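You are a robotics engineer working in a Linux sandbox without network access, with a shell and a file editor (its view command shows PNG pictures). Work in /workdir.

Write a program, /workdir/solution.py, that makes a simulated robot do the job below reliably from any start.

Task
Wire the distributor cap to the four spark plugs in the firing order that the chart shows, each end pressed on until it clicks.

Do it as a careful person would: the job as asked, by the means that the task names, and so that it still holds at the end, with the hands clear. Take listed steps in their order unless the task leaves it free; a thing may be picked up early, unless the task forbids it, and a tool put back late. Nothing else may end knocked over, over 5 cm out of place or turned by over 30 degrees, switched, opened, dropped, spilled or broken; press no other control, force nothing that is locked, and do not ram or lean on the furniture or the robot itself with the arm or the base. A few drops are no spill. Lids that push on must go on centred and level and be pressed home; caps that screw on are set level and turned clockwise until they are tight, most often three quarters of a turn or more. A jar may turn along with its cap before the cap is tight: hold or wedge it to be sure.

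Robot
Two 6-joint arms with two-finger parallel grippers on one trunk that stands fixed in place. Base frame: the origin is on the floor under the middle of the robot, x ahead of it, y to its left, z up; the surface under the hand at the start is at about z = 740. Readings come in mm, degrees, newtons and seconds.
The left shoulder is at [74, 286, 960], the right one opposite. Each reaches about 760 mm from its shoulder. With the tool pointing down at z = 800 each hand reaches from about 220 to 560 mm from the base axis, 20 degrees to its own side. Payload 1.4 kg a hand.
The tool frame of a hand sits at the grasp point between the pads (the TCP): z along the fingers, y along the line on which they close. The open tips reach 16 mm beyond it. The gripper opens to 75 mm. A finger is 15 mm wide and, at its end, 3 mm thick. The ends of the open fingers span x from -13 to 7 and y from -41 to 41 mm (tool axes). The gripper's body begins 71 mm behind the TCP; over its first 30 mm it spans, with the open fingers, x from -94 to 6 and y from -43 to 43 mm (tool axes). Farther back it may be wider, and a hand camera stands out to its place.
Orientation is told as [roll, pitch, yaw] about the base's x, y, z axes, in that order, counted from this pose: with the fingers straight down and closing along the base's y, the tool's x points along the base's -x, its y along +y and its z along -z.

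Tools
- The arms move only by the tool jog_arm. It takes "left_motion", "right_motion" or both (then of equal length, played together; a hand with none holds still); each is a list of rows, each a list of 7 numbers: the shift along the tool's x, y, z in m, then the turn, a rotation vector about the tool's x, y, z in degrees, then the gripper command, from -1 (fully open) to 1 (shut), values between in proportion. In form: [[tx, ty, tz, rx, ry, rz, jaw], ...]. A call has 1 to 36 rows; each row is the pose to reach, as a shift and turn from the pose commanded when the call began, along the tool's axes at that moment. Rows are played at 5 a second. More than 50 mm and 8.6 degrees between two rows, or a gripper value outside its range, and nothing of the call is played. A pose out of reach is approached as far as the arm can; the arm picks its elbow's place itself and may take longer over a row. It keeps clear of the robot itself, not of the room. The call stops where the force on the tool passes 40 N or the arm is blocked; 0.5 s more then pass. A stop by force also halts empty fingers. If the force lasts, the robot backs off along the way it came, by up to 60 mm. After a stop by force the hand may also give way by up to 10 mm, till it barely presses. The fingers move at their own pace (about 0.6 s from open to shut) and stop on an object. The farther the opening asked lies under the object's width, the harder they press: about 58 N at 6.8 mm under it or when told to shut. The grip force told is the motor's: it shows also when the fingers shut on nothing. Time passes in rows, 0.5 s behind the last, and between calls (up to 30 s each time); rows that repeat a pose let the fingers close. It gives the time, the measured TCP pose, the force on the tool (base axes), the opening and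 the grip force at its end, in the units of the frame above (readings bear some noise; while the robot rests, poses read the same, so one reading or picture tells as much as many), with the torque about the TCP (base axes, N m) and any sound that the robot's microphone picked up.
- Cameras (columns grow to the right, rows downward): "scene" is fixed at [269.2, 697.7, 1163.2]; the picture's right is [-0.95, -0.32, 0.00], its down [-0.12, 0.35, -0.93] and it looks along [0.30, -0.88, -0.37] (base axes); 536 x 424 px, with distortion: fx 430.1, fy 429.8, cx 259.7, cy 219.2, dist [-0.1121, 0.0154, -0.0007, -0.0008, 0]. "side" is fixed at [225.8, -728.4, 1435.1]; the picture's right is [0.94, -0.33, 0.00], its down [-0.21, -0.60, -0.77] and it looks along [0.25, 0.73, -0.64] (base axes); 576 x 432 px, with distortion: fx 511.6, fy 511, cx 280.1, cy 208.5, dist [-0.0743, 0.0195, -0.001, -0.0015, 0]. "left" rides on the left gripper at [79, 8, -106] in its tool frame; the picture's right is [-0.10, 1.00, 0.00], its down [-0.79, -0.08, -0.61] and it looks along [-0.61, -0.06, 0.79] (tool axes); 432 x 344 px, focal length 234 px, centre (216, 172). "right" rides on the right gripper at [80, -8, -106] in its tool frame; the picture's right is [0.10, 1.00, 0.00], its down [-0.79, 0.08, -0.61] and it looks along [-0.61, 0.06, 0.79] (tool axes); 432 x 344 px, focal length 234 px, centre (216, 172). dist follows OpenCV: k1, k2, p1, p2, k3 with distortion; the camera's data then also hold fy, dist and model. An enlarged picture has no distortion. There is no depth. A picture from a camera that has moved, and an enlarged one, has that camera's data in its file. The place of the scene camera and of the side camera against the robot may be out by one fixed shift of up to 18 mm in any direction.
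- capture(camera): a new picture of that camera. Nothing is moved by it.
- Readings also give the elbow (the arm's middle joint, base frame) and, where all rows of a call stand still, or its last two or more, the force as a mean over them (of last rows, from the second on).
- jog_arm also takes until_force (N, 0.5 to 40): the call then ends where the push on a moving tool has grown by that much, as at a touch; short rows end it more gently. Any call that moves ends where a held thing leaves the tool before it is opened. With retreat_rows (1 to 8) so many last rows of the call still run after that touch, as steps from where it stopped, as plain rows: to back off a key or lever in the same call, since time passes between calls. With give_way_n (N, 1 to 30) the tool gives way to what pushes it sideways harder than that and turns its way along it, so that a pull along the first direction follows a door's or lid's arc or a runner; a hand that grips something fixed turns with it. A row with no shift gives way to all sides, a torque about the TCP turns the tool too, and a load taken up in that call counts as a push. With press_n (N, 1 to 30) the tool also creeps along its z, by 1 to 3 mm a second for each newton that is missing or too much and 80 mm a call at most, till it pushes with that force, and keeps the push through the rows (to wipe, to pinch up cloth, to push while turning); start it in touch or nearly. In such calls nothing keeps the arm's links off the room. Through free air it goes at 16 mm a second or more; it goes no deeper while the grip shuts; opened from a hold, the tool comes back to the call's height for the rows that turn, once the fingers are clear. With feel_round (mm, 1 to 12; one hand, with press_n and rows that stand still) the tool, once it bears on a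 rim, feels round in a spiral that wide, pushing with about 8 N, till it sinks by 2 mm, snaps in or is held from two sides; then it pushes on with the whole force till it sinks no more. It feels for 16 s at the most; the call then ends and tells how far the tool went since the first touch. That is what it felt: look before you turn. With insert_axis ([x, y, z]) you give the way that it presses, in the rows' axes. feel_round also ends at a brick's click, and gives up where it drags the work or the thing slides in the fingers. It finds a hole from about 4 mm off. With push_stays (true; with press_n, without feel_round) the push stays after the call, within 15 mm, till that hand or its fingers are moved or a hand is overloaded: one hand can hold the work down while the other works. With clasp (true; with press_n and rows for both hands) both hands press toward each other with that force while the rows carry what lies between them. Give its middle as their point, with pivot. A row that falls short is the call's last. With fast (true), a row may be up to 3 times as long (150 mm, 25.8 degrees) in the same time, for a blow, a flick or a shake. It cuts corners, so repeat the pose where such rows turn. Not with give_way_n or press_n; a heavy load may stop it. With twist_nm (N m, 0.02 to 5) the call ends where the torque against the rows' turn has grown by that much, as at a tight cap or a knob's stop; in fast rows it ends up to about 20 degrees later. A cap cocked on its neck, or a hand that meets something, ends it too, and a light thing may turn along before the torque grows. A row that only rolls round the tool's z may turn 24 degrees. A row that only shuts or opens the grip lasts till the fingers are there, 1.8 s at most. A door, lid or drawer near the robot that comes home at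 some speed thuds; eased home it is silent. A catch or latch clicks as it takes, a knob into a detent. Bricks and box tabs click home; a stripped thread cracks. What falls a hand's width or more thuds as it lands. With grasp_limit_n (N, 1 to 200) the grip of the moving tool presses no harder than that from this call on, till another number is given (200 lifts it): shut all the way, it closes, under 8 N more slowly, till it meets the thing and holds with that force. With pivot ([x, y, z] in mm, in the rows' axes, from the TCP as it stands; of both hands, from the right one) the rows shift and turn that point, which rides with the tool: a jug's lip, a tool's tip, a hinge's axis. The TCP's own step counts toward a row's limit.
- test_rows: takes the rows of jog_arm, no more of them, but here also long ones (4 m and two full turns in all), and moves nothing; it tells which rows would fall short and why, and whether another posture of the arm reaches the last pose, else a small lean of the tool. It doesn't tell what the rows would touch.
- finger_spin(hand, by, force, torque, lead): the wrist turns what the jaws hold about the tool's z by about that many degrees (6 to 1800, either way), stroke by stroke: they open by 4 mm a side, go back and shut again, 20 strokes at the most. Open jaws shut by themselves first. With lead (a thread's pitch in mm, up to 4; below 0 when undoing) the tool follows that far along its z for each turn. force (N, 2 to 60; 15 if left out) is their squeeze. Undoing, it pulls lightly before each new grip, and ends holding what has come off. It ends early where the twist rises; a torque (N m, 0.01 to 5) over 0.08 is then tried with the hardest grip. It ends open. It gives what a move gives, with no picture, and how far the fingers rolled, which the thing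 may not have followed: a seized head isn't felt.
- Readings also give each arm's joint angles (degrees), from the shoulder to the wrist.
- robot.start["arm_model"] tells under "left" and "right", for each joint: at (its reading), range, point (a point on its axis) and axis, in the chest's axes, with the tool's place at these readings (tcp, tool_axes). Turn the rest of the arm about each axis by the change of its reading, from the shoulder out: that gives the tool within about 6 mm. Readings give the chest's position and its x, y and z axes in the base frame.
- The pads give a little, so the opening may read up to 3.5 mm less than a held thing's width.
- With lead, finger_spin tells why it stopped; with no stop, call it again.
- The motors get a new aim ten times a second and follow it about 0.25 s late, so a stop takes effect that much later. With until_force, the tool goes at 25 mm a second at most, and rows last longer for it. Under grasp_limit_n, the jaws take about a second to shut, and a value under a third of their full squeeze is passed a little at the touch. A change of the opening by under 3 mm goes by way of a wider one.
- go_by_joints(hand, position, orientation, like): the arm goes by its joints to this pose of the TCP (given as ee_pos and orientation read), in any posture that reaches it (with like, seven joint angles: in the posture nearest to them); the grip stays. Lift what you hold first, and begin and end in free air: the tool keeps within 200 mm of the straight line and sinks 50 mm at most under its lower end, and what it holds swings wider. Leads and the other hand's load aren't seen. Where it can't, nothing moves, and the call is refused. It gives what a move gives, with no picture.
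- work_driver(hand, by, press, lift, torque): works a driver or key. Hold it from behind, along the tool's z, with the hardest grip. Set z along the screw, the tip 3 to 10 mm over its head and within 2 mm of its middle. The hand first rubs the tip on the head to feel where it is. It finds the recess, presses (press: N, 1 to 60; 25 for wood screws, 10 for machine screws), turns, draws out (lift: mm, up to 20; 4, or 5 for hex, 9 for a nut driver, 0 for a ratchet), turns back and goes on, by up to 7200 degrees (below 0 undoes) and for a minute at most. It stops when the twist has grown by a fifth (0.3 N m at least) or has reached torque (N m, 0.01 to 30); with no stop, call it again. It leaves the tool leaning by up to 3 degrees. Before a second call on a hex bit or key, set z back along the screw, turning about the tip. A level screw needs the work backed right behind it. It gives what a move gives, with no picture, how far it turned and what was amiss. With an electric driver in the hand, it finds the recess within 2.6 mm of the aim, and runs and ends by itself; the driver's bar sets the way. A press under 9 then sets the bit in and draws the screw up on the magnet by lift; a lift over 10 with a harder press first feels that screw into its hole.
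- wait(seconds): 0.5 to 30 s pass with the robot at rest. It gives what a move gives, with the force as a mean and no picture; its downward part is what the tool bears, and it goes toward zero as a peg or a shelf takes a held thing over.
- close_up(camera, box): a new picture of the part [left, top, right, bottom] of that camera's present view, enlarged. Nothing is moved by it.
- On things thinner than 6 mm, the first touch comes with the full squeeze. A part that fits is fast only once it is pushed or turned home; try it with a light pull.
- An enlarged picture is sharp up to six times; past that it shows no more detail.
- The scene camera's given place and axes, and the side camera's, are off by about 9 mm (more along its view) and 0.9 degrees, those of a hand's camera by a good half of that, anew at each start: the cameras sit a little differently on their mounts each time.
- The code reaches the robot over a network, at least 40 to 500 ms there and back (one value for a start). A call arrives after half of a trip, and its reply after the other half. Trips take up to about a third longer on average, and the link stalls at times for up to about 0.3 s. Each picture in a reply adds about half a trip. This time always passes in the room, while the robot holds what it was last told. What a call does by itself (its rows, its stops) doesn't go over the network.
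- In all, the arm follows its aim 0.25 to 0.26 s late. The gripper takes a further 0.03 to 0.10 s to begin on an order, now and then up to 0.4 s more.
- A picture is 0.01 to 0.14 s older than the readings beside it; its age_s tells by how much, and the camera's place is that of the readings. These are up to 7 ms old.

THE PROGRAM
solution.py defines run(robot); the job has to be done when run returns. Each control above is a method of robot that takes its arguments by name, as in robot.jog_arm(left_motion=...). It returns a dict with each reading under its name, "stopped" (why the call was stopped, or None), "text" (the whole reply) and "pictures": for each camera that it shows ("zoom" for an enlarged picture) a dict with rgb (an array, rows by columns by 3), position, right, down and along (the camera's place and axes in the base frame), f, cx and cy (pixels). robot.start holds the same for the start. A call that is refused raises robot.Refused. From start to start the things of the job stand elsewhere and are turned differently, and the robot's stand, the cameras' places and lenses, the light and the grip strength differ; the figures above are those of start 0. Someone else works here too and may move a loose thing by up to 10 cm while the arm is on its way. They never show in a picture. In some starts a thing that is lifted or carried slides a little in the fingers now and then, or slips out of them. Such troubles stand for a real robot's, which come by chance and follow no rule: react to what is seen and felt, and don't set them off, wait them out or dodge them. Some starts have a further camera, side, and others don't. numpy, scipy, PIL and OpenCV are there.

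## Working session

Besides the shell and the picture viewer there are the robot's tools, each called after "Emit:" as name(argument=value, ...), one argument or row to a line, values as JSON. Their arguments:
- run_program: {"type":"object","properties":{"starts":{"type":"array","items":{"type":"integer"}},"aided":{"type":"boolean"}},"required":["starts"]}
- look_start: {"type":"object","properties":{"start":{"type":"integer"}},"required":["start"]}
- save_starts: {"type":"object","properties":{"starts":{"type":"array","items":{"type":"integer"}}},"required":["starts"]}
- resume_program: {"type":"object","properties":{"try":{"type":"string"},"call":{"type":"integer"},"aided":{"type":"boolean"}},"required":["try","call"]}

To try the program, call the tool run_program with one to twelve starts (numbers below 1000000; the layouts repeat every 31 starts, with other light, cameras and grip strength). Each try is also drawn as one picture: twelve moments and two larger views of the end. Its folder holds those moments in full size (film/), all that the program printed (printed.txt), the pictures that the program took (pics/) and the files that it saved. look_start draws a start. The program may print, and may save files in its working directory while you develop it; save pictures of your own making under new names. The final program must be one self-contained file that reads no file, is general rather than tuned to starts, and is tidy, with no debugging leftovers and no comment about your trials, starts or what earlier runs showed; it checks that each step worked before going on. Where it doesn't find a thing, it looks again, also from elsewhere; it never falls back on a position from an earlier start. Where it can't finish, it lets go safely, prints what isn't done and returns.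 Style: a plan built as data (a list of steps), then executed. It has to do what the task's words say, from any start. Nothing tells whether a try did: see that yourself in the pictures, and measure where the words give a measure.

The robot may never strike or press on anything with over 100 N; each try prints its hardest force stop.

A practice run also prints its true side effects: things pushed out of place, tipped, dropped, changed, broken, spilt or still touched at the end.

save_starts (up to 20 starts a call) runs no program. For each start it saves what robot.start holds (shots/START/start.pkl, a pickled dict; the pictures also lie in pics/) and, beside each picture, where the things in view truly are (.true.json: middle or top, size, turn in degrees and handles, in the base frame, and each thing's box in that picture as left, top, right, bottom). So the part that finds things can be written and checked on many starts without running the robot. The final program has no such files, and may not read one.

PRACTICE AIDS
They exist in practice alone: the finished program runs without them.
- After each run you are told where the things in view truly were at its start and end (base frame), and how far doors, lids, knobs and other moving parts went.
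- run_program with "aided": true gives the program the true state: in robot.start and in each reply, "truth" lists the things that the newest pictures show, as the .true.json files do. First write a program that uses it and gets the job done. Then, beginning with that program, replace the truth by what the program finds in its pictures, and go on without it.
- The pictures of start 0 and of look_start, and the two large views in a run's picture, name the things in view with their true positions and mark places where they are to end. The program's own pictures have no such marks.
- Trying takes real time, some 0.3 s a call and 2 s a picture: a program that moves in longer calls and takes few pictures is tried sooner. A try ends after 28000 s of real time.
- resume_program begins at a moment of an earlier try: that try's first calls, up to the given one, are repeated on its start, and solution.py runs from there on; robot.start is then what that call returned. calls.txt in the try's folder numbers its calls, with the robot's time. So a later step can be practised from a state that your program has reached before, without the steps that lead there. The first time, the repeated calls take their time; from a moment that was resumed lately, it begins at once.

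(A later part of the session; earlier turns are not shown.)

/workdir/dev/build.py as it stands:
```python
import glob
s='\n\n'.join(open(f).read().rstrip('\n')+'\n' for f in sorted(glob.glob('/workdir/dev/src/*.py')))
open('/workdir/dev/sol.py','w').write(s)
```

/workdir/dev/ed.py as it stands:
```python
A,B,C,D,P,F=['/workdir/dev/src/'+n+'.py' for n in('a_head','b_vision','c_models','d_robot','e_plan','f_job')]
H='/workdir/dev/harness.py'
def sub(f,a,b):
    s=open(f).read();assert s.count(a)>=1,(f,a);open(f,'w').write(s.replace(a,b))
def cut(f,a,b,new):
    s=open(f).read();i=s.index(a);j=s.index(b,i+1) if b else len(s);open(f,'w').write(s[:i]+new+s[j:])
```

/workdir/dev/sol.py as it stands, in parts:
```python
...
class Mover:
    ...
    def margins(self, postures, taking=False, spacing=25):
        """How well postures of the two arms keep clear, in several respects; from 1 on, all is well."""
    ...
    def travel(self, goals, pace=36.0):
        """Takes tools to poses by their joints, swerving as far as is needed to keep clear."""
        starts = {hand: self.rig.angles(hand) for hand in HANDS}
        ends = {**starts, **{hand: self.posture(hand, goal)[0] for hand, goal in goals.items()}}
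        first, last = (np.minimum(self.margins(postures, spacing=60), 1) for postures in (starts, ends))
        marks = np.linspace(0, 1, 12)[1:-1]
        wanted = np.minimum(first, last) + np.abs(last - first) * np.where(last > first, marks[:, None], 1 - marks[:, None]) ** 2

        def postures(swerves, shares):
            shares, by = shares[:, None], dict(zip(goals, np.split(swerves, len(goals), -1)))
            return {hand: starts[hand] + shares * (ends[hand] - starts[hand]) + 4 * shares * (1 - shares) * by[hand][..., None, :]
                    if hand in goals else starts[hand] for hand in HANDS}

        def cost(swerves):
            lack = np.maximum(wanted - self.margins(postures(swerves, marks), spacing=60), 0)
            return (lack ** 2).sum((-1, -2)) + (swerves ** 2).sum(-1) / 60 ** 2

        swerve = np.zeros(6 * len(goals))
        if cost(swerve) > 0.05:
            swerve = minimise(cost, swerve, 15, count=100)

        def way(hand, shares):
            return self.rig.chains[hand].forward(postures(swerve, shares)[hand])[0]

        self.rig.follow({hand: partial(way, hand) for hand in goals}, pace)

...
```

```bash
cd /workdir/dev && cat src/f_job.py | head -c 29000
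```

```text
# ---------------------------------------------------------------- the job

# Which hand sets an end of a cylinder's lead; the usual, least and greatest bearing of its fingers;
# and how far from the post it comes down, so as to miss the leads that are set.
Stance = namedtuple("Stance", "hand usual least greatest away")
STANCES = {1: {"black": Stance("right", 68, 40, 100, (0, 0)), "orange": Stance("left", -26, -76, 10, (0, 0))},
           3: {"black": Stance("left", -72, -100, -50, (10, 40)), "orange": Stance("right", 20, -10, 76, (-35, -10))},
           4: {"black": Stance("left", -86, -110, -50, (0, 0)), "orange": Stance("right", 20, -10, 80, (-35, -10))},
           2: {"black": Stance("right", 86, 50, 110, (0, -20)), "orange": Stance("left", -22, -48, 10, (-50, -5))}}
# Where a left hand looks at the board from: a place in the board's frame, pitch and yaw.
OUTLOOKS = [((-210, 130, 230), -10, -15), ((-170, 110, 190), -5, -45), ((-170, 70, 200), -45, -35)]
# Where a left hand looks for leads from, round by round: x, y from the cap, z and pitch.
SURVEYS = [[(260, 240, 980, 5), (400, 240, 980, 5)], [(250, 170, 1030, 10), (480, 260, 980, -10), (320, 320, 980, 5)]]
# The slants at which a lying end may be gripped, with their costs: from a steep one it has to be taken anew.
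TABLE_SLANTS = {62: 0, 70: 0.6, 78: 2.2, 84: 4.5, 90: 5, 93: 5.3, 97: 5.7, 105: 6.5, 118: 8}
# The grips that are weighed: slant, spin about the fingers, skew about the vertical and height on the end.
TABLE_GRIPS = grid(list(TABLE_SLANTS), (0, 180), (-20, -10, 0, 10, 20), (19, 23, 26, 31))
BEST_HEIGHT = {"black": 26, "orange": 23}
CARRY_HEIGHT = 280
PASSING_GAP = {"black": 35, "orange": 70}
HELD_WIDTHS = (12, 19.5)
HANDY_SLANTS = {"black": (50, 86), "orange": (50, 79)}
# How much of an end has to stand out below the fingers, so that they do not touch its post.
FREE_LENGTH = {"black": 9, "orange": 0}
ENTERED_DEPTH = {"black": 2.8, "orange": 4}
# Where an end is tried, from where its post is seen. Pictures tell least about the distance along the fingers.
ASIDES = [(0, 0), (0, 0), (2.5, 0), (-2.5, 0), (0, 0), (5, 0), (-5, 0)]
# The forces with which an end is pressed in turn, and by how much it leans. It snaps a little short of home, hence a final push.
PUSHES, FINAL_PUSH = [(19, 0), (24, -7), (24, 7), (29, 0)], 24
TILT_DOUBT = {"black": 8, "orange": 4}
MOST_TROUBLES = 36


def lying(end):
    """An end's frame turned about its axis so that its x points down."""
    return end_pose(place(end, MIDDLE), end[:3, 2])


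def other_leg(kind, end):
    """The way from a lying end to the other end of its lead."""
    return np.cross(end[:3, 2], UP) * (1 if kind == "black" else -1)


def between_ends(kind, end):
    """The point midway between a lying end and the other end of its lead."""
    return place(end, MIDDLE) + 23 * other_leg(kind, end)


def covers(kind, end, other):
    """Whether the loop of a lying end's lead reaches over another end, whose lead would then lift it along."""
    away = place(other, MIDDLE) - between_ends(kind, end)
    return 50 < dot(away, end[:3, 2]) < 165 and abs(dot(away, other_leg(kind, end))) < 38


def apart(end, other):
    return length(place(end, MIDDLE) - place(other, MIDDLE))


def handy(hold):
    """Whether an end is held so that it can be set upright on its post."""
    slant, height = angle_between(hold.end[:3, 2], -UP), inverse(hold.end)[2, 3]
    least, greatest = HANDY_SLANTS[hold.kind]
    free = place(hold.end, FREE_LENGTH[hold.kind] * UP)[0] > FINGER_EDGE
    return not hold.failed and hold.end[0, 2] < 0 and least < slant < greatest and 18 < height < 31 and free


class Job:
    """The steps of the job. Each checks its result and raises Trouble if it is amiss; each can be repeated."""

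    def __init__(self, robot):
        self.rig = Rig(robot)
        self.mover = Mover(self.rig)
        self.holds, self.wired = self.mover.holds, self.mover.wired
        self.boards = {}            # the board's pose as each hand saw it last
        self.bearings = {}          # the bearing of the fingers at the board, for each kind of end
        self.spent = {}             # the bearings with which an end of this lead was not set, for each kind
        self.asides = {}            # the places by its post at which each held end has not been tried yet
        self.others = []            # where the leads lie that were not chosen
        self.ways = {}              # the way by which each hand has gone down to the board
        self.failed_picks = []      # ends that could not be picked up
        self.variants = {}          # the ways of holding the lead out that have not failed yet, for each hand

    def resting(self, hand):
        return tool_pose((290, 300 * SIDE[hand], 1010))

    def rest(self, hands=HANDS):
        """Takes hands to their resting places; where the way is barred, the robot seeks one itself."""
        try:
            self.mover.travel({hand: self.resting(hand) for hand in hands})
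        except Barred:
            for hand in hands:
                self.rig.leap(hand, self.mover.posture(hand, self.resting(hand))[0])

    def find_the_board(self):
        """Finds the board roughly by the fixed cameras, then exactly by each hand, which also calibrates it."""
        rig = self.rig
        fixed = [name for name in rig.robot.start["pictures"] if name not in HANDS]
        for cameras in (fixed, HANDS):
            pictures = [rig.call("capture", camera=name)["pictures"][name] for name in cameras]
            rough, score = find_board([View(picture, balance=white_balance(picture["rgb"])) for picture in pictures])
            rig.forget(*rough)
            if score > 0.3:
                break
        else:
            raise Trouble("no camera shows the board")
        for hand in HANDS:
            rig.sight_fingers(hand, rig.look(hand))
        self.rest()
        for hand in HANDS[::-1]:
            seen = 0
            for at, pitch, yaw in OUTLOOKS:
                outlook = rig.board() @ tool_pose(np.multiply(at, (1, SIDE[hand], 1)), pitch, SIDE[hand] * yaw)
                if self.mover.leeway(hand, outlook) > 1:
                    self.mover.travel({hand: outlook})
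                    seen += rig.sight_board(hand, [rig.look(hand)]) is not None
            self.rest([hand])
            if not seen:
                raise Trouble(f"the {hand} hand did not see the board")

    # ---- picking a lead up

    def survey(self, places):
        """The ends that lie about, as (kind, pose, how plainly it is seen)."""
        found, cap_y = [], self.rig.board()[1, 3]
        for x, y, z, pitch in places:
            self.mover.travel({hand: self.mover.first_in_reach(hand, [
                tool_pose((x - 20 * k, cap_y + SIDE[hand] * (y - 8 * k), z), pitch - 5 * k) for k in range(6)]) for hand in HANDS})
            for hand in HANDS:
                view = self.rig.look(hand)
                found += [(kind, *end) for kind in KINDS for end in self.lying_ends(view, kind)]
        return found

    def loose(self, view, kind, end):
        """Whether what a view shows of an end is not one that is on its post already."""
        posts = [place(self.rig.board(), post_top(cylinder, kind) + 10 * UP) for cylinder in self.wired]
        return all(angle_between(place(end, MIDDLE) - view.pose[:3, 3], post - view.pose[:3, 3]) > 4 for post in posts)

    def lying_ends(self, view, kind):
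        fits = [locate(ENDS[kind], view, end, doubt_of(end, view, 3, 6, 6))
                for end in spot_lying(view, kind) if self.loose(view, kind, end)]
        return [(lying(end), support) for end, support in fits if support > 0.55]

    def grip_on_table(self, cylinder, kind, end):
        """The best way to grip a lying end for a cylinder, as its cost and the tool's pose in the end's frame."""
        hand, (slants, spins, skews, heights) = STANCES[cylinder][kind].hand, TABLE_GRIPS.T
        grips = frame(turn(X_AXIS, skews), heights[:, None] * UP) @ grip(slants, 0) @ frame(turn(UP, spins))
        tools = shift(np.array([0, 30, 60])[:, None, None] * UP) @ shift(-5.5 * end[:3, 0]) @ end @ grips
        _, centres, radii = self.mover.balls(hand, self.mover.posture(hand, tools)[0], 45)
        gaps = (self.mover.distance(centres, SOLIDS[2:], FIRING_ORDER[:FIRING_ORDER.index(cylinder)]) - radii).min((0, -1))
        lack = 4 * np.maximum(3 - self.mover.leeway(hand, tools).min(0), 0) + np.maximum(12 - gaps, 0)
        costs = np.where(spins, slants / 10 + 4, np.interp(slants, *zip(*TABLE_SLANTS.items())))
        costs += 0.15 * np.abs(skews) + np.abs(heights - BEST_HEIGHT[kind]) / 3 + lack + 6 * min(self.tries(end), 2) * ramp(gaps, 30, 10)
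        return costs.min(), grips[costs.argmin()]

    def tries(self, end):
        """How often picking this end up has failed."""
        return sum(apart(end, other) < 25 for other in self.failed_picks)

    def effort(self, cylinder, kind, end, support):
        """How hard it would be to lift a cylinder's lead by this end."""
        across = max(-SIDE[STANCES[cylinder][kind].hand] * place(inverse(self.rig.board()) @ end, MIDDLE)[1], 0)
        doubt = 4 * self.tries(end) + 20 * max(0.7 - support, 0)
        return self.grip_on_table(cylinder, kind, end)[0] + 3 * (kind == "black") + across / 20 + doubt

    def choose_end(self, cylinder):
        """The end to lift. The leads are dealt out to this cylinder and the later ones so that none is hard to pick up."""
        remaining, ends = FIRING_ORDER[FIRING_ORDER.index(cylinder):], []
        for places in SURVEYS:
            ends += self.survey(places)
            if min([self.effort(cylinder, *seen) for seen in ends], default=np.inf) < 15:
                break
        efforts = np.array([[self.effort(number, *seen) for number in remaining] for seen in ends]).reshape(-1, len(remaining))
        if efforts[:, 0].min(initial=np.inf) > 60:
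            raise Trouble("no loose lead was found within reach")
        centres = np.array([between_ends(kind, end) for kind, end, _ in ends])
        labels = (length(centres[:, None] - centres) < 30).argmax(1)
        leads = [np.flatnonzero(labels == label) for label in np.unique(labels)]
        costs = np.array([efforts[lead].min(0) for lead in leads])
        costs[:, 0] += [25 * any(covers(kind, end, ends[k][1]) for kind, end, _ in ends for k in lead) for lead in leads]
        costs = np.c_[(costs[:, :1] + 8) ** 2 - 1e6, (np.minimum(costs[:, 1:], 50) + 8) ** 2]
        lead = leads[linear_sum_assignment(costs.T)[1][0]]
        self.others = np.delete(centres, lead, 0)
        return ends[lead[efforts[lead, 0].argmin()]][:2]

    def pick_up(self, cylinder):
        if self.holds:
            return
        kind, end = self.choose_end(cylinder)
        self.variants, self.spent = {holder: list(VARIANTS) for holder in HANDS}, {kind: [] for kind in KINDS}
        try:
            self.take_lying_end(cylinder, kind, end)
        except Trouble:
            self.failed_picks.append(end)
            raise
        self.lift(STANCES[cylinder][kind].hand)

    def take_lying_end(self, cylinder, kind, end):
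        rig, hand = self.rig, STANCES[cylinder][kind].hand
        rig.openings[hand] = OPENING
        tool = end @ self.grip_on_table(cylinder, kind, end)[1]
        above = self.mover.first_in_reach(hand, [shift(rise * UP) @ tool for rise in (110, 90, 70)])
        self.mover.travel({hand: above, OTHER[hand]: self.resting(OTHER[hand])})
        view = rig.look(hand)
        ends = [seen for seen, _ in self.lying_ends(view, kind) if apart(seen, end) < 40]
        if not ends:
            raise Trouble(f"the {kind} end is no longer where it was seen")
        end = min(ends, key=partial(apart, end))
        cost, hold = self.grip_on_table(cylinder, kind, end)
        if cost > 45:
            raise Trouble(f"there is no room to grip the {kind} end")
        left, right = room_beside(view, end)
        rig.openings[hand] = left + right
        hold = shift((-5.5, (left - right) / 2, 0)) @ hold
        self.mover.travel({hand: shift(60 * UP) @ end @ hold}, pace=30)
        rig.move({hand: shift(35 * UP) @ end @ hold}, within=3)
        end = self.look_closely(hand, kind, end)
        if self.mover.leeway(hand, end @ hold) < -3:
            raise Trouble(f"the {kind} end lies out of reach")
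        rig.move({hand: shift(10 * UP) @ end @ hold}, within=1.5)
        rig.move({hand: end @ hold}, pace=8, touching=True)
        self.shut_on(hand, kind, end, other_leg(kind, end))

    def look_closely(self, hand, kind, end):
        """Finds an end anew near its last place, or a little farther off if it has moved."""
        def near(guess):
            view = self.rig.zoom(hand, place(guess, MIDDLE), 2.3)
            return measure(ENDS, kind, view, guess, doubt_of(guess, view, 6, 10, TILT_DOUBT[kind]))

        fits, middle = [near(end)], place(end, MIDDLE)
        if fits[0][1] < 0.65:
            view = self.rig.look(hand)
            spots = spot_lying(view, kind) if middle[2] < TABLE + 40 else spot_hanging(view, kind, middle)
            fits += [near(shift(place(spotted, MIDDLE) - middle) @ end) for spotted in spots if apart(spotted, end) < 45]
        end, support = max(fits, key=lambda found: found[1])
        if support < 0.5:
            raise Trouble(f"the {kind} end is not seen well from close by")
        return lying(end)

    def shut_on(self, hand, kind, end, beside):
        to_tool = inverse(self.rig.tool(hand))
        self.rig.set_jaws({hand: 0})
        held = centred(to_tool @ end)
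        self.holds[hand] = Hold(kind, held, held, rotate(to_tool, beside))
        self.check_holds()

    def lost(self):
        return [hand for hand in self.holds if not HELD_WIDTHS[0] < self.rig.width(hand) < HELD_WIDTHS[1]]

    def check_holds(self):
        for hand in self.lost():
            raise Trouble(f"the {hand} hand does not hold the {self.holds[hand].kind} end")

    def lift(self, hand):
        """Lifts a lying end and tips it up, so that the lead leaves the table without being dragged."""
        rig, held = self.rig, self.holds[hand].end
        end = rig.tool(hand) @ held
        ahead = unit(end[:3, 2] * [1, 1, 0])
        rig.move({hand: self.mover.first_in_reach(hand, [shift(70 * UP + far * ahead) @ rig.tool(hand) for far in (15, 0)])}, pace=20)
        ends = [frame(turn(np.cross(ahead, UP), tip) @ end[:3, :3], end[:3, 3] + 230 * UP + far * ahead)
                for tip in (45, 30, 15, 0) for far in (70, 35, 0)]
        rig.move({hand: self.mover.first_in_reach(hand, ends @ inverse(held), 5)}, pace=25)
        self.check_holds()

    # ---- getting an end into each hand

    def share(self, cylinder):
        """The free hand takes the hanging end; a hand whose grip is unfit for the board takes its end anew."""
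        for _ in range(4):
            awkward = [hand for hand, hold in self.holds.items() if not (handy(hold) and self.choose_bearing(cylinder, hold.kind))]
            if len(self.holds) == 2 and not awkward:
                return
            if len(self.holds) == 2:
                self.open_and_leave(awkward[:1])
                self.retire(awkward[0])
            holder, = self.holds
            meeting = self.next_meeting(holder)
            self.take_hanging_end(holder, self.present(holder, meeting))
            self.variants[holder].insert(0, meeting.variant)
        raise Trouble("the lead was not gripped well")

    def next_meeting(self, holder):
        """The next way of holding the lead out that there is room for; without one, the lead is laid down."""
        self.holds[holder], self.rig.openings[OTHER[holder]] = self.holds[holder]._replace(miss=NO_MISS), 55
        while self.variants[holder]:
            meeting = self.mover.meeting(holder, self.variants[holder].pop(0))
            if meeting.cost < 2.5:
                return meeting
        self.lay_down()
        raise Trouble("the hanging end could not be taken, so the lead was laid down")

    def present(self, holder, meeting):
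        """Holds the lead out to the free hand, and turns it until its cable is seen to be out of that hand's way."""
        mover, variant = self.mover, meeting.variant
        mover.travel({holder: meeting.holding}, pace=30)
        for _ in range(5):
            mover.travel({holder: meeting.holding, OTHER[holder]: meeting.taking @ back(110)}, pace=30)
            self.rig.call("wait", seconds=1.2)
            self.check_holds()
            views = [self.rig.look(hand) for hand in HANDS]
            held = place(self.rig.tool(holder) @ self.holds[holder].end, 2 * MIDDLE)
            mover.note_course(holder, trace_cable(views, self.find_hanging_end(holder, views), held))
            as_held = mover.meeting(holder, variant, meeting.numbers, TAKER_SPREAD)
            meeting = mover.meeting(holder, variant, meeting.numbers)
            if meeting.cost > 1.5:
                others = [mover.meeting(holder, variant._replace(angle=angle)) for angle in OTHER_ANGLES]
                meeting = min([meeting, *others], key=lambda other: other.cost + 0.5 * (other is not meeting))
                variant = meeting.variant
            if as_held.cost < min(meeting.cost + 0.4, 5):
                return as_held
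            if meeting.cost > 5:
                break
        raise Trouble("there is no room to take the hanging end")

    def take_hanging_end(self, holder, meeting):
        """Comes up to the hanging end in stages; the longer it dodges, the less exactly it has to sit."""
        rig, taker, kind = self.rig, OTHER[holder], OTHER[self.holds[holder].kind]
        rig.openings[taker] = 46
        for distance, slack in ((80, 0), (40, 0), (0, 0), (0, 0.5), (0, 1)):
            if meeting.cost > 20:
                break
            (middle, axis), (bearing, angle, slant) = hanging_end(rig.tool(holder), self.holds[holder]), meeting.numbers[4:]
            rig.move({taker: grip_in_air(middle, axis, bearing + angle, slant) @ back(distance)}, pace=18)
            end = self.look_closely(taker, kind, end_pose(middle, axis))
            held = inverse(rig.tool(taker)) @ end
            errors = np.r_[place(held, MIDDLE), angle_between(held[:3, 2], -UP) - slant]
            if (np.abs(errors) < np.array([6, 11, 5, 4]) + slack * np.array([2, 3, 6, 6])).all():
                across = np.cross(end[:3, 2], (rig.tool(holder) - end)[:3, 3])
                return self.shut_on(taker, kind, end, unit(np.cross(across, end[:3, 2])))
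            self.mover.note_course(holder, place(end, [MIDDLE, 2 * MIDDLE]))
            meeting = self.mover.meeting(holder, meeting.variant, meeting.numbers, TAKER_SPREAD)
        raise Trouble(f"the hanging {kind} end did not come between the fingers")

    def find_hanging_end(self, holder, views):
        """The pose of the hanging end, from both hands' views or, failing that, from one."""
        tool, hold = self.rig.tool(holder), self.holds[holder]
        kind, (expected, axis), sightings = OTHER[hold.kind], hanging_end(tool, hold), []
        for view in views:
            fits = [locate(ENDS[kind], view, end, doubt_of(end, view, 4, 30, 10))
                    for end in spot_hanging(view, kind, expected) if self.loose(view, kind, end)]
            sightings.append([(view.pose[:3, 3], end, support) for end, support in fits
                              if support > 0.4 and length(place(end, MIDDLE) - expected) < 130])
            plain = [place(end, MIDDLE) - eye for eye, end, support in sightings[-1] if support > 0.78 and end[2, 3] > TABLE + 50]
            if any(angle_between(plain[0], ray) > 4 for ray in plain):
                self.rest([OTHER[holder]])
                self.lay_down()
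                raise Trouble("a second lead came along, so both were laid down")
        pairs = [(one[2] + other[2], *triangulate(*one[:2], *other[:2])) for one in sightings[0] for other in sightings[1]]
        pairs = [(support - miss / 30, end) for support, end, miss in pairs if miss < 25]
        if pairs:
            return max(pairs, key=lambda pair: pair[0])[1]
        eye, end, support = max(sum(sightings, []), key=lambda sighting: sighting[2], default=(None, None, 0))
        if support < 0.55:
            raise Trouble(f"the hanging {kind} end was not seen")
        normal = unit(np.cross(place(end, MIDDLE) - eye, end[:3, 2]))
        return end_pose(place(end, MIDDLE), unit(axis - normal * dot(normal, axis)))

    def open_and_leave(self, hands):
        rig = self.rig
        for hand in hands:
            self.holds.pop(hand, None)
        rig.set_jaws(dict.fromkeys(hands, 34))
        if any(rig.width(hand) < 24 for hand in hands):
            rig.set_jaws(dict.fromkeys(hands, 40))
        rig.move({hand: self.mover.first_in_reach(hand, [rig.tool(hand) @ back(far) for far in (50, 44, 38, 32)])
                  for hand in hands}, pace=18, touching=True)

    def retire(self, hand):
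        """Draws an empty hand back from the lead that the other holds, and takes it to its resting place."""
        backs = [self.rig.tool(hand) @ back(far) for far in (70, 50, 30, 0)]
        self.rig.move({hand: self.mover.first_in_reach(hand, backs)}, pace=20, touching=True)
        self.rest([hand])

    # ---- setting its ends

    def over_post(self, cylinder, kind, gap, aside=(0, 0)):
        """The tool's pose that holds an end upright, `gap` mm over its post and `aside` from it in the end's axes."""
        hand = STANCES[cylinder][kind].hand
        post = self.boards.get(hand, self.rig.board()) @ frame(turn(UP, self.bearings[kind]), post_top(cylinder, kind))
        return post @ shift((*aside, gap)) @ inverse(self.holds[hand].end)

    def tip(self, cylinder, kind):
        """Where a held end's tip is, from the top of its post and in the axes of `over_post`."""
        hand = STANCES[cylinder][kind].hand
        held = self.holds[hand].end
        return (inverse(self.over_post(cylinder, kind, 0) @ held) @ self.rig.tool(hand) @ held)[:3, 3]

    def way_down(self, cylinder, kind):
        """Tool poses that lead down beside the leads that are set, and then in over the post."""
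        away = shift(rotate(self.rig.board(), (*STANCES[cylinder][kind].away, 0)))
        high, low = (self.over_post(cylinder, kind, gap) for gap in (CARRY_HEIGHT - POST_TOP[kind], PASSING_GAP[kind]))
        return [away @ high, away @ low, low]

    def choose_bearing(self, cylinder, kind):
        """Turns a hand's stance so that the arm has room to move and to press; tells whether there is such room."""
        hand, usual, least, greatest, _ = STANCES[cylinder][kind]
        self.bearings[kind] = bearings = np.arange(least, greatest + 1, 2)
        tools = np.array([*self.way_down(cylinder, kind), self.over_post(cylinder, kind, -SEATED_DEPTH[kind])])
        leeways, (forces, gaps) = self.mover.leeway(hand, tools).min(0), self.mover.force_for(hand, tools[-1], 22)
        odds = np.abs(bearings - usual) / 8 + sum(4 * ramp(np.abs(bearings - other), 20, 0) for other in self.spent[kind][-3:])
        best = np.argmax(np.minimum(leeways, 10) + np.minimum(gaps, 5) - 1.5 * length(forces[:, :2]) - odds)
        self.bearings[kind] = bearings[best]
        return leeways[best] > -5 and gaps[best] > -12

    def carry(self, cylinder):
        ways = {stance.hand: self.way_down(cylinder, kind) for kind, stance in STANCES[cylinder].items()}
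        self.mover.travel({hand: way[0] for hand, way in ways.items()}, pace=28)
        self.check_holds()
        self.ways, self.asides = ways, {kind: iter(ASIDES) for kind in KINDS}
        for stage in (1, 2):
            self.rig.move({hand: way[stage] for hand, way in ways.items()}, pace=22)
        self.rig.move({stance.hand: self.over_post(cylinder, kind, 25) for kind, stance in STANCES[cylinder].items()}, pace=18)
        self.check_holds()

    def line_up(self, cylinder, kind):
        """Measures the board and the held end in the same pictures; a board that leads hide counts as where it was last seen."""
        rig, hand = self.rig, STANCES[cylinder][kind].hand
        hold = self.holds[hand]
        views = [rig.look(hand), rig.zoom(hand, place(rig.tool(hand) @ hold.end, (0, 0, 12)), 2.2)]
        board = rig.sight_board(hand, views, self.wired, within=15)
        if board is not None:
            self.boards[hand] = board
        end, support = measure(HELD_ENDS, kind, views[1], rig.tool(hand) @ hold.gripped, scatter_of(2, 0.8, 3, 2.5, 5, 0.01))
        if support < 0.3:
            raise self.bad_grip(hand, "is not seen between the fingers")
        self.holds[hand] = hold._replace(end=inverse(rig.tool(hand)) @ end)
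        if not handy(self.holds[hand]):
            raise self.bad_grip(hand, "sits badly between the fingers")

    def bad_grip(self, hand, what):
        """The trouble with a held end, which will be taken anew and brought to its post from another side."""
        kind, self.holds[hand] = self.holds[hand].kind, self.holds[hand]._replace(failed=True)
        self.spent[kind].append(self.bearings[kind])
        return Trouble(f"the {kind} end {what}")

    def on_post(self, cylinder, kind, least, most):
        """Whether a held end is in line with its post and has gone onto it by between `least` and `most`."""
        tip = self.tip(cylinder, kind)
        return length(tip[:2]) < 5.5 and least < -tip[2] < most

    def enter(self, cylinder, kind):
        """Lowers an end until it has sunk onto its post; where it rests on the rim, tries a little aside."""
        rig, hand = self.rig, STANCES[cylinder][kind].hand
        gaps, pushes = np.array([(3, 0), (2, 0), (1, 0), (0, 0.5), (-2, 1), (-4, 2), (-5, 3), (-6, 4), (-6, 4), (-6, 4)]).T
        for aside in self.asides[kind]:
            rig.move({hand: self.over_post(cylinder, kind, 6, aside)}, pace=8, within=3)
            self.line_up(cylinder, kind)
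            if length(self.tip(cylinder, kind)[:2] - aside) > 4:
                continue
            path = np.array([self.over_post(cylinder, kind, gap, aside) for gap in gaps])
            rig.play({hand: path}, -pushes[:, None] * UP, touching=True)
            self.check_holds()
            if self.on_post(cylinder, kind, ENTERED_DEPTH[kind], SEATED_DEPTH[kind] + 2):
                return
        raise self.bad_grip(hand, "did not go home on its post")

    def press(self, cylinder, kind):
        """Presses an end home; one that does not click is drawn off and set on again."""
        while not (self.on_post(cylinder, kind, 1, SEATED_DEPTH[kind] + 2) and self.clicks(cylinder, kind)):
            self.pull_off(STANCES[cylinder][kind].hand)
            self.enter(cylinder, kind)

    def clicks(self, cylinder, kind):
        """Presses an end, rocking it if need be. Tells whether it was heard to snap, or is home and bears a light pull."""
        rig, hand, depth = self.rig, STANCES[cylinder][kind].hand, SEATED_DEPTH[kind]
        home = self.over_post(cylinder, kind, -depth, self.tip(cylinder, kind)[:2])
        for push, lean in PUSHES:
            if "snap" in self.bear_down(hand, home, push, lean):
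                self.bear_down(hand, home, FINAL_PUSH)
                return True
        rig.play({hand: np.array([home] * 4)}, 4 * UP, touching=True)
        fast = self.on_post(cylinder, kind, depth - 2.5, depth + 2.5)
        rig.play({hand: np.array([rig.tool(hand)] * 2)}, touching=True)
        return fast

    def bear_down(self, hand, tool, push, lean=0):
        """Pushes a held end down for a moment, leaning it about its tip; returns what was heard."""
        held = self.holds[hand].end
        tools = np.array([tool @ held @ frame(turn(Y_AXIS, lean)) @ inverse(held)] * 4)
        forces = np.array([0.5, 1, 1, 1])[:, None] * self.mover.force_for(hand, tools[0], push)[0]
        return self.rig.play({hand: tools}, forces, touching=True) + self.rig.play({hand: tools[:2]}, touching=True)

    def let_go(self, cylinder):
        if cylinder not in self.wired:
            self.wired.append(cylinder)
            self.open_and_leave(HANDS)
        self.withdraw()

    def withdraw(self):
        """Takes the hands up from the board the way they came; empty ones keep back from the posts."""
        ways, self.ways, self.boards = self.ways, {}, {}
        for stage in (2, 1, 0) if ways else ():
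            goals = {hand: way[stage] if hand in self.holds else self.mover.first_in_reach(hand, [way[stage] @ back(far) for far in (40, 20, 0)])
                     for hand, way in ways.items()}
            self.rig.move(goals, pace=25, touching=True)

    def rise(self, hands, height):
        """Takes hands straight up to a height over the table, or as far as they reach."""
        rig, shares = self.rig, np.linspace(1, 0, 6)[:, None]
        rig.move({hand: self.mover.first_in_reach(hand, shift(shares * max(TABLE + height - rig.tool(hand)[2, 3], 0) * UP) @ rig.tool(hand), 0)
                  for hand in hands}, pace=25, touching=True)

    # ---- w
```

```bash
cd /workdir/dev && tail -c +28900 src/f_job.py; cat src/d_robot.py
```

```text
 UP) @ rig.tool(hand), 0)
                  for hand in hands}, pace=25, touching=True)

    # ---- when something goes wrong

    def pull_off(self, hand):
        """Draws a held end up off its post, no harder than is needed."""
        rig, hold = self.rig, self.holds[hand]
        tool = rig.tool(hand)
        for pull in (5, 10, 15, 20, 25):
            if (rig.tool(hand) @ hold.end)[2, 3] > rig.board()[2, 3] + POST_TOP[hold.kind] + 2:
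                return
            rig.play({hand: np.array([tool] * 4)}, pull * UP, touching=True)

    def recover(self, trouble):
        """Opens hands that have lost their end, and brings the lead and the hands back into free air."""
        rig, lost = self.rig, self.lost()
        for hand in lost:
            del self.holds[hand]
        if lost:
            rig.set_jaws(dict.fromkeys(lost, 45))
        if self.ways:
            for hand in self.holds:
                self.pull_off(hand)
            self.withdraw()
        if isinstance(trouble, Blocked):
            self.mover.make_room()
        if len(self.holds) == 1:
            self.retire(OTHER[next(iter(self.holds))])
        self.rise(self.holds or HANDS, 330 if self.holds else 230)

    def lay_down(self):
        """Puts a held lead back on the table beside the board, away from the other leads."""
        rig, hand = self.rig, next(iter(self.holds))
        if OTHER[hand] in self.holds:
            self.open_and_leave([OTHER[hand]])
        places = grid((310, 260, 370), rig.board()[1, 3] + SIDE[hand] * np.array([230, 190, 270]), (TABLE + 24,))
        places = sorted(places, key=lambda at: -min([90] + [length((at - other) * [0.5, 1, 0]) for other in self.others]))
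        held, ends = self.holds[hand].end, [end_pose(at, turn(UP, yaw) @ X_AXIS) for at in places for yaw in (0, 30, -30, 60, -60)]
        down = self.mover.first_in_reach(hand, ends @ inverse(held))
        self.mover.travel({hand: shift(200 * UP) @ down, OTHER[hand]: self.resting(OTHER[hand])})
        rig.move({hand: down}, pace=20, touching=True)
        if self.holds[hand].kind == "black":
            self.failed_picks.append(down @ held)
        self.open_and_leave([hand])
        self.rise([hand], 230)

    def give_up(self, trouble):
        """Lays a held lead down, lets go and takes the hands away, as far as each of these can be done."""
        with suppress(Trouble):
            self.recover(trouble)
        with suppress(Trouble):
            if self.holds:
                self.lay_down()
        with suppress(Trouble):
            self.holds.clear()
            self.rig.set_jaws(dict.fromkeys(HANDS, OPENING))
            self.rest()


Step = namedtuple("Step", "action cylinder kind", defaults=[None, None])


def make_plan():
    """The job as a list of steps."""
    plan = [Step("find_the_board")]
    for cylinder in FIRING_ORDER:
        plan += [Step(action, cylinder) for action in ("pick_up", "share", "carry")]
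        plan += [Step(action, cylinder, kind) for action in ("line_up", "enter", "press") for kind in KINDS]
        plan += [Step("let_go", cylinder)]
    return plan + [Step("rest")]


def execute(job, plan):
    """Does the steps in turn. After trouble it goes back to the first step for that cylinder."""
    at, upset, troubles = 0, None, Counter()
    while at < len(plan):
        step = plan[at]
        try:
            if upset:
                job.recover(upset)
            getattr(job, step.action)(*(argument for argument in step[1:] if argument))
            at, upset = at + 1, None
        except Trouble as trouble:
            print(" ".join(str(part) for part in step if part) + f": {trouble}")
            upset, troubles[step.cylinder] = trouble, troubles[step.cylinder] + 1
            if troubles[step.cylinder] > MOST_TROUBLES:
                raise
            while at and step.cylinder and step.action != "let_go" and plan[at - 1].cylinder == step.cylinder:
                at -= 1


def run(robot):
    job = Job(robot)
    try:
        execute(job, make_plan())
    except Trouble as trouble:
        job.give_up(trouble)
    missing = [str(cylinder) for cylinder in FIRING_ORDER if cylinder not in job.wired]
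    if missing:
        print("Not wired: cylinder " + ", ".join(missing))
    elif job.rig.heard.count("snap") - job.rig.heard.count("pop") < len(KINDS) * len(FIRING_ORDER):
        print("All four leads were set, but by the sounds one end may be loose.")
    else:
        print("All four leads are on.")
# ---------------------------------------------------------------- the robot

JOINTS = [0, 1, 3, 4, 5, 6]
STIFFNESS = np.array([80, 80, 80, 11, 10, 10.0])    # N m per radian
OPENING = 75.0
MOST_ROWS, LONGEST_STRIDE = 36, 41
NO_FORCE = np.zeros(3)


def strides_of(poses):
    """The sizes of the steps between poses, a degree counting as 5 mm."""
    return np.array([max(length(step[:3]), 5 * length(step[3:])) for step in map(step_of, inverse(poses[:-1]) @ poses[1:])])


def between(start, goal, shares):
    """Poses on the straight way from one pose to another."""
    step, shares = step_of(inverse(start) @ goal), np.asarray(shares)
    return start @ frame(turn(step[3:], shares), shares[..., None] * step[:3])


class Chain:
    """The joints of one arm: a swivel, three parallel hinges and a wrist of two joints."""

    def __init__(self, model, chest):
        self.home = np.array(model["at"])[JOINTS]
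        self.limits = np.array(model["range"])[JOINTS]
        self.points = np.array(model["point"])[JOINTS] + chest
        self.axes = unit(np.array(model["axis"])[JOINTS])
        self.tool = frame(squared_up(model["tool_axes"]), np.add(model["tcp"], chest))
        self.wrist = self.points[5] + self.axes[5] * dot(self.axes[5], self.points[4] - self.points[5])
        self.crook = angle_about(self.axes[2], *np.diff(self.points[1:4], axis=0))
        self.limits[2, 0] = self.home[2] - self.crook + 15

    def joint(self, k, change):
        rotation = turn(self.axes[k], change)
        return frame(rotation, self.points[k] - rotation @ self.points[k])

    def forward(self, angles):
        """The tool's pose, and a point and the direction of each joint's axis."""
        pose, points, axes = np.eye(4), [], []
        for k in range(6):
            pose = pose @ self.joint(k, angles[..., k] - self.home[k])
            points.append(place(pose, self.points[k]))
            axes.append(rotate(pose, self.axes[k]))
        return pose @ self.tool, np.stack(points, -2), np.stack(axes, -2)

    def solve(self, goal):
        """The joint angles that reach `goal`, limits aside; the arm is stretched where it is too far."""
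        (base, shoulder, elbow, hinge), (swivel, across, _, _, tilt, roll) = self.points[:4], self.axes
        motion = goal @ inverse(self.tool)
        first = angle_about(swivel, self.wrist - base, place(motion, self.wrist) - base)
        motion = self.joint(0, -first) @ motion
        new_roll = rotate(motion, roll)
        new_tilt = unit(np.cross(across, new_roll)) * np.sign(tilt @ np.cross(across, roll))
        total = angle_about(across, tilt, new_tilt)
        fifth = angle_about(new_tilt, across, new_roll) - angle_about(tilt, across, roll)
        reach = place(motion, self.wrist) + turn(across, total) @ (hinge - self.wrist) - shoulder
        upper, lower = elbow - shoulder, hinge - elbow
        cosine = (dot(reach, reach) - upper @ upper - lower @ lower) / (2 * length(upper) * length(lower))
        third = np.degrees(np.arccos(np.clip(cosine, -1, 1))) - self.crook
        second = angle_about(across, upper + turn(across, third) @ lower, reach)
        sixth = angle_about(new_roll, new_tilt, rotate(motion, tilt))
        return (self.home + np.stack([first, second, third, total - second - third, fifth, sixth], -1) + 180) % 360 - 180

    def loads(self, angles):
        """The torque of the arm's weight on each joint, in N m."""
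        tool, points, axes = self.forward(angles)
        elbow, hinge, wrist = (points[..., k, :] for k in (2, 3, 4))
        masses = [(elbow, 1.2, 2), ((elbow + hinge) / 2, 0.5, 3), (hinge, 0.4, 3), (wrist, 0.4, 4),
                  (place(tool, (-40, 0, -110)), 0.9, 6)]
        return sum(0.00981 * mass * dot(axes, np.cross(UP, centre[..., None, :] - points)) * (np.arange(6) < carriers)
                   for centre, mass, carriers in masses)

    def give(self, angles, force):
        """By how much the joints must be aimed past `angles` for the tool to push with `force`."""
        tool, points, axes = self.forward(angles)
        levers = np.cross(axes, tool[..., None, :3, 3] - points) / 1000
        return np.degrees(dot(levers, force[..., None, :]) / STIFFNESS)


class Rig:
    """Moves the arms and takes pictures, and learns from those how the arms differ from their readings.

    `state` holds the board's x, y, z and yaw, then for each arm the errors of its joints' readings,
    the joints' give under load and the step from the told to the true place of its camera.
    """

    ARM_DOUBT = [2.6] * 6 + [0.01, 0.2, 0.2, 0.5, 0.5, 0.5] + [4.5, 3, 5, 0.6, 0.6, 0.6]
    FIRST_DOUBT = scatter_of(15, 15, 1.5, 2, *ARM_DOUBT * 2)
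    PLAY = scatter_of(1.3, 1.3, 1.3, 0.4, 0.4, 0.4)

    def __init__(self, robot):
        self.robot, self.reading = robot, robot.start
        chest, pictures = np.array(robot.start["chest position"]), robot.start["pictures"]
        self.chains = {h: Chain(robot.start["arm_model"][h], chest) for h in HANDS}
        self.mounts = {h: inverse(self.told(h)) @ View(pictures[h]).pose for h in HANDS}
        self.balances = {h: white_balance(pictures[h]["rgb"]) for h in HANDS}
        self.openings = dict.fromkeys(HANDS, OPENING)
        self.aims, self.heard = {}, ""
        self.own = {"left": slice(4, 22), "right": slice(22, 40)}
        self.state = self.doubt = None

    def forget(self, x, y, yaw):
        """Begins anew from a rough place of the board."""
        self.state = np.r_[x, y, TABLE, yaw, np.zeros(36)]
        self.doubt = self.FIRST_DOUBT
        for hand in HANDS:
            self.state[self.own[hand]][9:12] = 0.4

    def call(self, name, **arguments):
        try:
            reply = getattr(self.robot, name)(**arguments)
        except self.robot.Refused as refusal:
            raise Trouble(f"{name} was refused: {refusal}")
        if "left_ee_pos" in reply:
            self.reading = reply
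        self.heard += reply.get("heard", "")
        return reply

    def told(self, hand):
        roll, pitch, yaw = self.reading[hand + "_orientation"]
        return tool_pose(self.reading[hand + "_ee_pos"], pitch, yaw, roll)

    def width(self, hand):
        return self.reading[hand + "_width"]

    def board(self, state=None):
        x, y, z, yaw = (self.state if state is None else state)[:4]
        return frame(turn(UP, yaw), (x, y, z))

    def mount(self, hand, state=None):
        return self.mounts[hand] @ nudge((self.state if state is None else state)[self.own[hand]][12:])

    def bend(self, hand, angles, state=None):
        """By how much the true joint angles exceed those read."""
        own = (self.state if state is None else state)[self.own[hand]]
        return own[:6] + own[6:12] * self.chains[hand].loads(angles)

    def angles(self, hand, state=None):
        """The true joint angles, as far as known."""
        read = self.chains[hand].solve(self.told(hand))
        return read + self.bend(hand, read, state)

    def tool(self, hand, state=None):
        return self.chains[hand].forward(self.angles(hand, state))[0]

    def aim(self, hand, angles, force=NO_FORCE):
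        """The joint angles to command so that the arm takes true `angles` and pushes with `force`."""
        return angles - self.bend(hand, angles - self.bend(hand, angles)) + self.chains[hand].give(angles, force)

    def play(self, paths, forces=NO_FORCE, touching=False):
        """Takes the tools through true poses, one a row, pushing with `forces`; returns what was heard.

        After a move that ends `touching` something, the next one starts from where this one aimed.
        """
        aims, commands = {}, {}
        for hand, path in paths.items():
            chain = self.chains[hand]
            aims[hand] = np.vstack([chain.solve(self.aims.pop(hand, self.told(hand))),
                                    np.clip(self.aim(hand, chain.solve(path), forces), *(chain.limits + (1, -1)).T)])
        strides = np.max([strides_of(self.chains[hand].forward(aim)[0]) for hand, aim in aims.items()], 0)
        counts = np.ceil(strides / LONGEST_STRIDE + 1e-6).astype(int)
        marks = np.concatenate([[0]] + [k + np.arange(1, count + 1) / count for k, count in enumerate(counts)])
        for hand, aim in aims.items():
            angles = np.array([np.interp(marks, np.arange(len(aim)), column) for column in aim.T]).T
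            commands[hand] = self.chains[hand].forward(angles)[0]
        earlier = len(self.heard)
        for first in range(0, len(marks) - 1, MOST_ROWS):
            part = {hand: poses[first:first + MOST_ROWS + 1] for hand, poses in commands.items()}
            reply = self.call("jog_arm", **{hand + "_motion": self.rows(hand, poses) for hand, poses in part.items()})
            short = re.search(r"out of reach.*?\(row (\d+): (.*?); short by ([\d.]+) mm", reply["text"])
            if reply["stopped"] or short:
                break
        if not touching and reply["stopped"]:
            raise Blocked(reply["stopped"])
        if not touching and short and first + int(short[1]) < len(marks) - 2:
            raise Barred(short[2])
        for hand, poses in part.items() if touching and not reply["stopped"] else ():
            self.aims[hand] = poses[-1]
            if short:
                before, asked = poses[int(short[1]) - 1:][:2]
                self.aims[hand] = between(asked, before, ramp(float(short[3]), 0, length((asked - before)[:3, 3]) + 0.1))
        return self.heard[earlier:]

    def rows(self, hand, poses):
        """The rows that lead from the first of some poses through the others."""
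        steps = map(step_of, inverse(poses[0]) @ poses[1:])
        return [[*(step[:3] / 1000).tolist(), *step[3:].tolist(), 1 - 2 * self.openings[hand] / OPENING] for step in steps]

    def follow(self, ways, pace=36.0, touching=False):
        """Takes the tools along ways, at `pace` mm a row. `way(shares)` gives true poses for shares from 0 to 1."""
        shares = np.linspace(0, 1, 41)
        gone = np.r_[0, np.cumsum(np.max([strides_of(way(shares)) for way in ways.values()], 0) + 1e-6)]
        marks = np.interp(np.linspace(0, gone[-1], int(gone[-1] / pace) + 2)[1:], gone, shares)
        self.play({hand: way(np.r_[marks, 1]) for hand, way in ways.items()}, touching=touching)

    def move(self, goals, pace=30.0, within=None, touching=False):
        """Moves the tools straight to true poses; with `within`, corrects until they are that near."""
        for _ in range(3):
            self.follow({hand: partial(between, self.tool(hand), goal) for hand, goal in goals.items()}, pace, touching)
            if within is None or all(length((self.tool(h) - goal)[:3, 3]) < within for h, goal in goals.items()):
                break

    def leap(self, hand, angles):
        """Has the robot itself take an arm to true joint angles, which also frees a joint that was pushed past its limit."""
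        aim = self.aim(hand, angles)
        tool = self.chains[hand].forward(aim)[0] @ inverse(tool_pose(np.zeros(3)))
        self.call("go_by_joints", hand=hand, position=tool[:3, 3].tolist(), like=np.insert(aim, 2, 0).tolist(),
                  orientation=Rotation.from_matrix(tool[:3, :3]).as_euler("xyz", degrees=True).tolist())

    def set_jaws(self, openings):
        self.openings.update(openings)
        self.play({hand: np.array([self.tool(hand)] * 2) for hand in openings})

    def view(self, hand, picture):
        return View(picture, self.tool(hand) @ self.mount(hand), self.balances[hand])

    def look(self, hand):
        return self.view(hand, self.call("capture", camera=hand)["pictures"][hand])

    def zoom(self, hand, point, times):
        """An enlarged view round a point."""
        whole = self.view(hand, self.robot.start["pictures"][hand])
        half = whole.size / (2 * times)
        centre = np.clip(whole.project(point), half, whole.size - half)
        box = np.r_[centre - half, centre + half].round().astype(int).tolist()
        return self.view(hand, self.call("close_up", camera=hand, box=box)["pictures"]["zoom"])

    def sight(self, hand, views, shape, pose_at, play, enough, within=np.inf):
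        """Finds a known shape `within` some mm of its place and learns from it; returns its pose as the hand sees it.

        A poor fit casts doubt on what was learnt before, so that the next search is wider.
        """
        def seen_at(state):
            return inverse(self.tool(hand, state) @ self.mount(hand, state)) @ pose_at(state)

        expected = seen_at(self.state)
        slopes = np.zeros((6, len(self.state)))
        for k in np.r_[:4, self.own[hand]]:
            slopes[:, k] = step_of(seen_at(self.state + 0.01 * np.eye(len(self.state))[k]) @ inverse(expected)) / 0.01
        scatter = slopes @ self.doubt @ slopes.T + play
        moved = stepping(views[0].pose @ expected, views[0].pose)
        blur = np.clip(np.sqrt(np.diag(scatter)[3:].max()) * 5, 5, 20)
        step = search(shape, moved, views[0], scatter, np.r_[np.geomspace(blur, 2, int(4 + blur / 3)), 2])
        step, left, support = max((fit(shape, moved, views[:1], scatter, reaches, step)
                                   for reaches in ((4, 3, 2), (16, 12, 9, 6, 4, 3, 2))), key=lambda found: found[2])
        if len(views) > 1:
            step, left, support = fit(shape, moved, views, scatter, (6, 4, 3, 2, 2), step)
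        pose, support = None, support / max(1 - hidden_share(shape, views[0], moved(step)), 0.5)
        if support > enough and length(step[:3]) < within and step @ np.linalg.solve(scatter, step) < 40:
            gain = self.doubt @ slopes.T @ np.linalg.inv(scatter)
            self.state = self.state + gain @ step
            self.doubt = self.doubt - gain @ (scatter - left) @ gain.T
            for view in views:
                view.pose = self.tool(hand) @ self.mount(hand)
            pose = views[0].pose @ nudge(step) @ expected
        if pose is None or support < 0.4:
            self.doubt = self.doubt + 0.1 * self.FIRST_DOUBT
        return pose

    def sight_fingers(self, hand, view):
        play = scatter_of(0.3, 0.3, 0.3, 0.1, 0.1, 0.1)
        return self.sight(hand, [view], Fingers(), lambda state: self.tool(hand, state), play, 0.6)

    def sight_board(self, hand, views, wired=(), within=np.inf):
        return self.sight(hand, views, board_shape(wired), self.board, self.PLAY, 0.25, within)
```

```bash
cd /workdir/dev && export OMP_NUM_THREADS=1 && python3 - <<'E'
from ed import *
sub(P,'''        first, last = (np.minimum(self.margins(postures, spacing=60), 1) for postures in (starts, ends))''','''        first, last = (np.minimum(self.margins(angles, spacing=60), 1) for angles in (starts, ends))''')
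E
python3 build.py && (time python3 fake.py 0 | tail -8) 2>&1; (python3 fake.py 1 | tail -8) 2>&1
```

```text
Traceback (most recent call last):
  File "/workdir/dev/fake.py", line 46, in <module>
    job.share(cyl);job.carry(cyl);print('  ',job.bearings,{x:job.mover.leeway(x,np.array(w)) for x,w in job.ways.items()},[job.mover.force_for(STANCES[cyl][k].hand,job.over_post(cyl,k,-SEATED_DEPTH[k]),19) for k in KINDS])
    ~~~~~~~~~^^^^^
  File "/workdir/dev/sol.py", line 1403, in share
    awkward = [hand for hand, hold in self.holds.items() if not (handy(hold) and self.choose_bearing(cylinder, hold.kind))]
                                                                                 ~~~~~~~~~~~~~~~~~~~^^^^^^^^^^^^^^^^^^^^^
  File "/workdir/dev/sol.py", line 1533, in choose_bearing
    odds = np.abs(bearings - usual) / 8 + sum(4 * ramp(np.abs(bearings - other), 20, 0) for other in self.spent[kind][-3:])
                                                                                                     ~~~~~~~~~~^^^^^^
KeyError: 'orange'
[] left orange 554 -61
  grip 0.0

real	0m0.874s
user	0m0.748s
sys	0m0.099s
Traceback (most recent call last):
  File "/workdir/dev/fake.py", line 46, in <module>
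    job.share(cyl);job.carry(cyl);print('  ',job.bearings,{x:job.mover.leeway(x,np.array(w)) for x,w in job.ways.items()},[job.mover.force_for(STANCES[cyl][k].hand,job.over_post(cyl,k,-SEATED_DEPTH[k]),19) for k in KINDS])
    ~~~~~~~~~^^^^^
  File "/workdir/dev/sol.py", line 1403, in share
    awkward = [hand for hand, hold in self.holds.items() if not (handy(hold) and self.choose_bearing(cylinder, hold.kind))]
                                                                                 ~~~~~~~~~~~~~~~~~~~^^^^^^^^^^^^^^^^^^^^^
  File "/workdir/dev/sol.py", line 1533, in choose_bearing
    odds = np.abs(bearings - usual) / 8 + sum(4 * ramp(np.abs(bearings - other), 20, 0) for other in self.spent[kind][-3:])
                                                                                                     ~~~~~~~~~~^^^^^^
KeyError: 'orange'
[] left orange 451 -65
  grip 0.0
```

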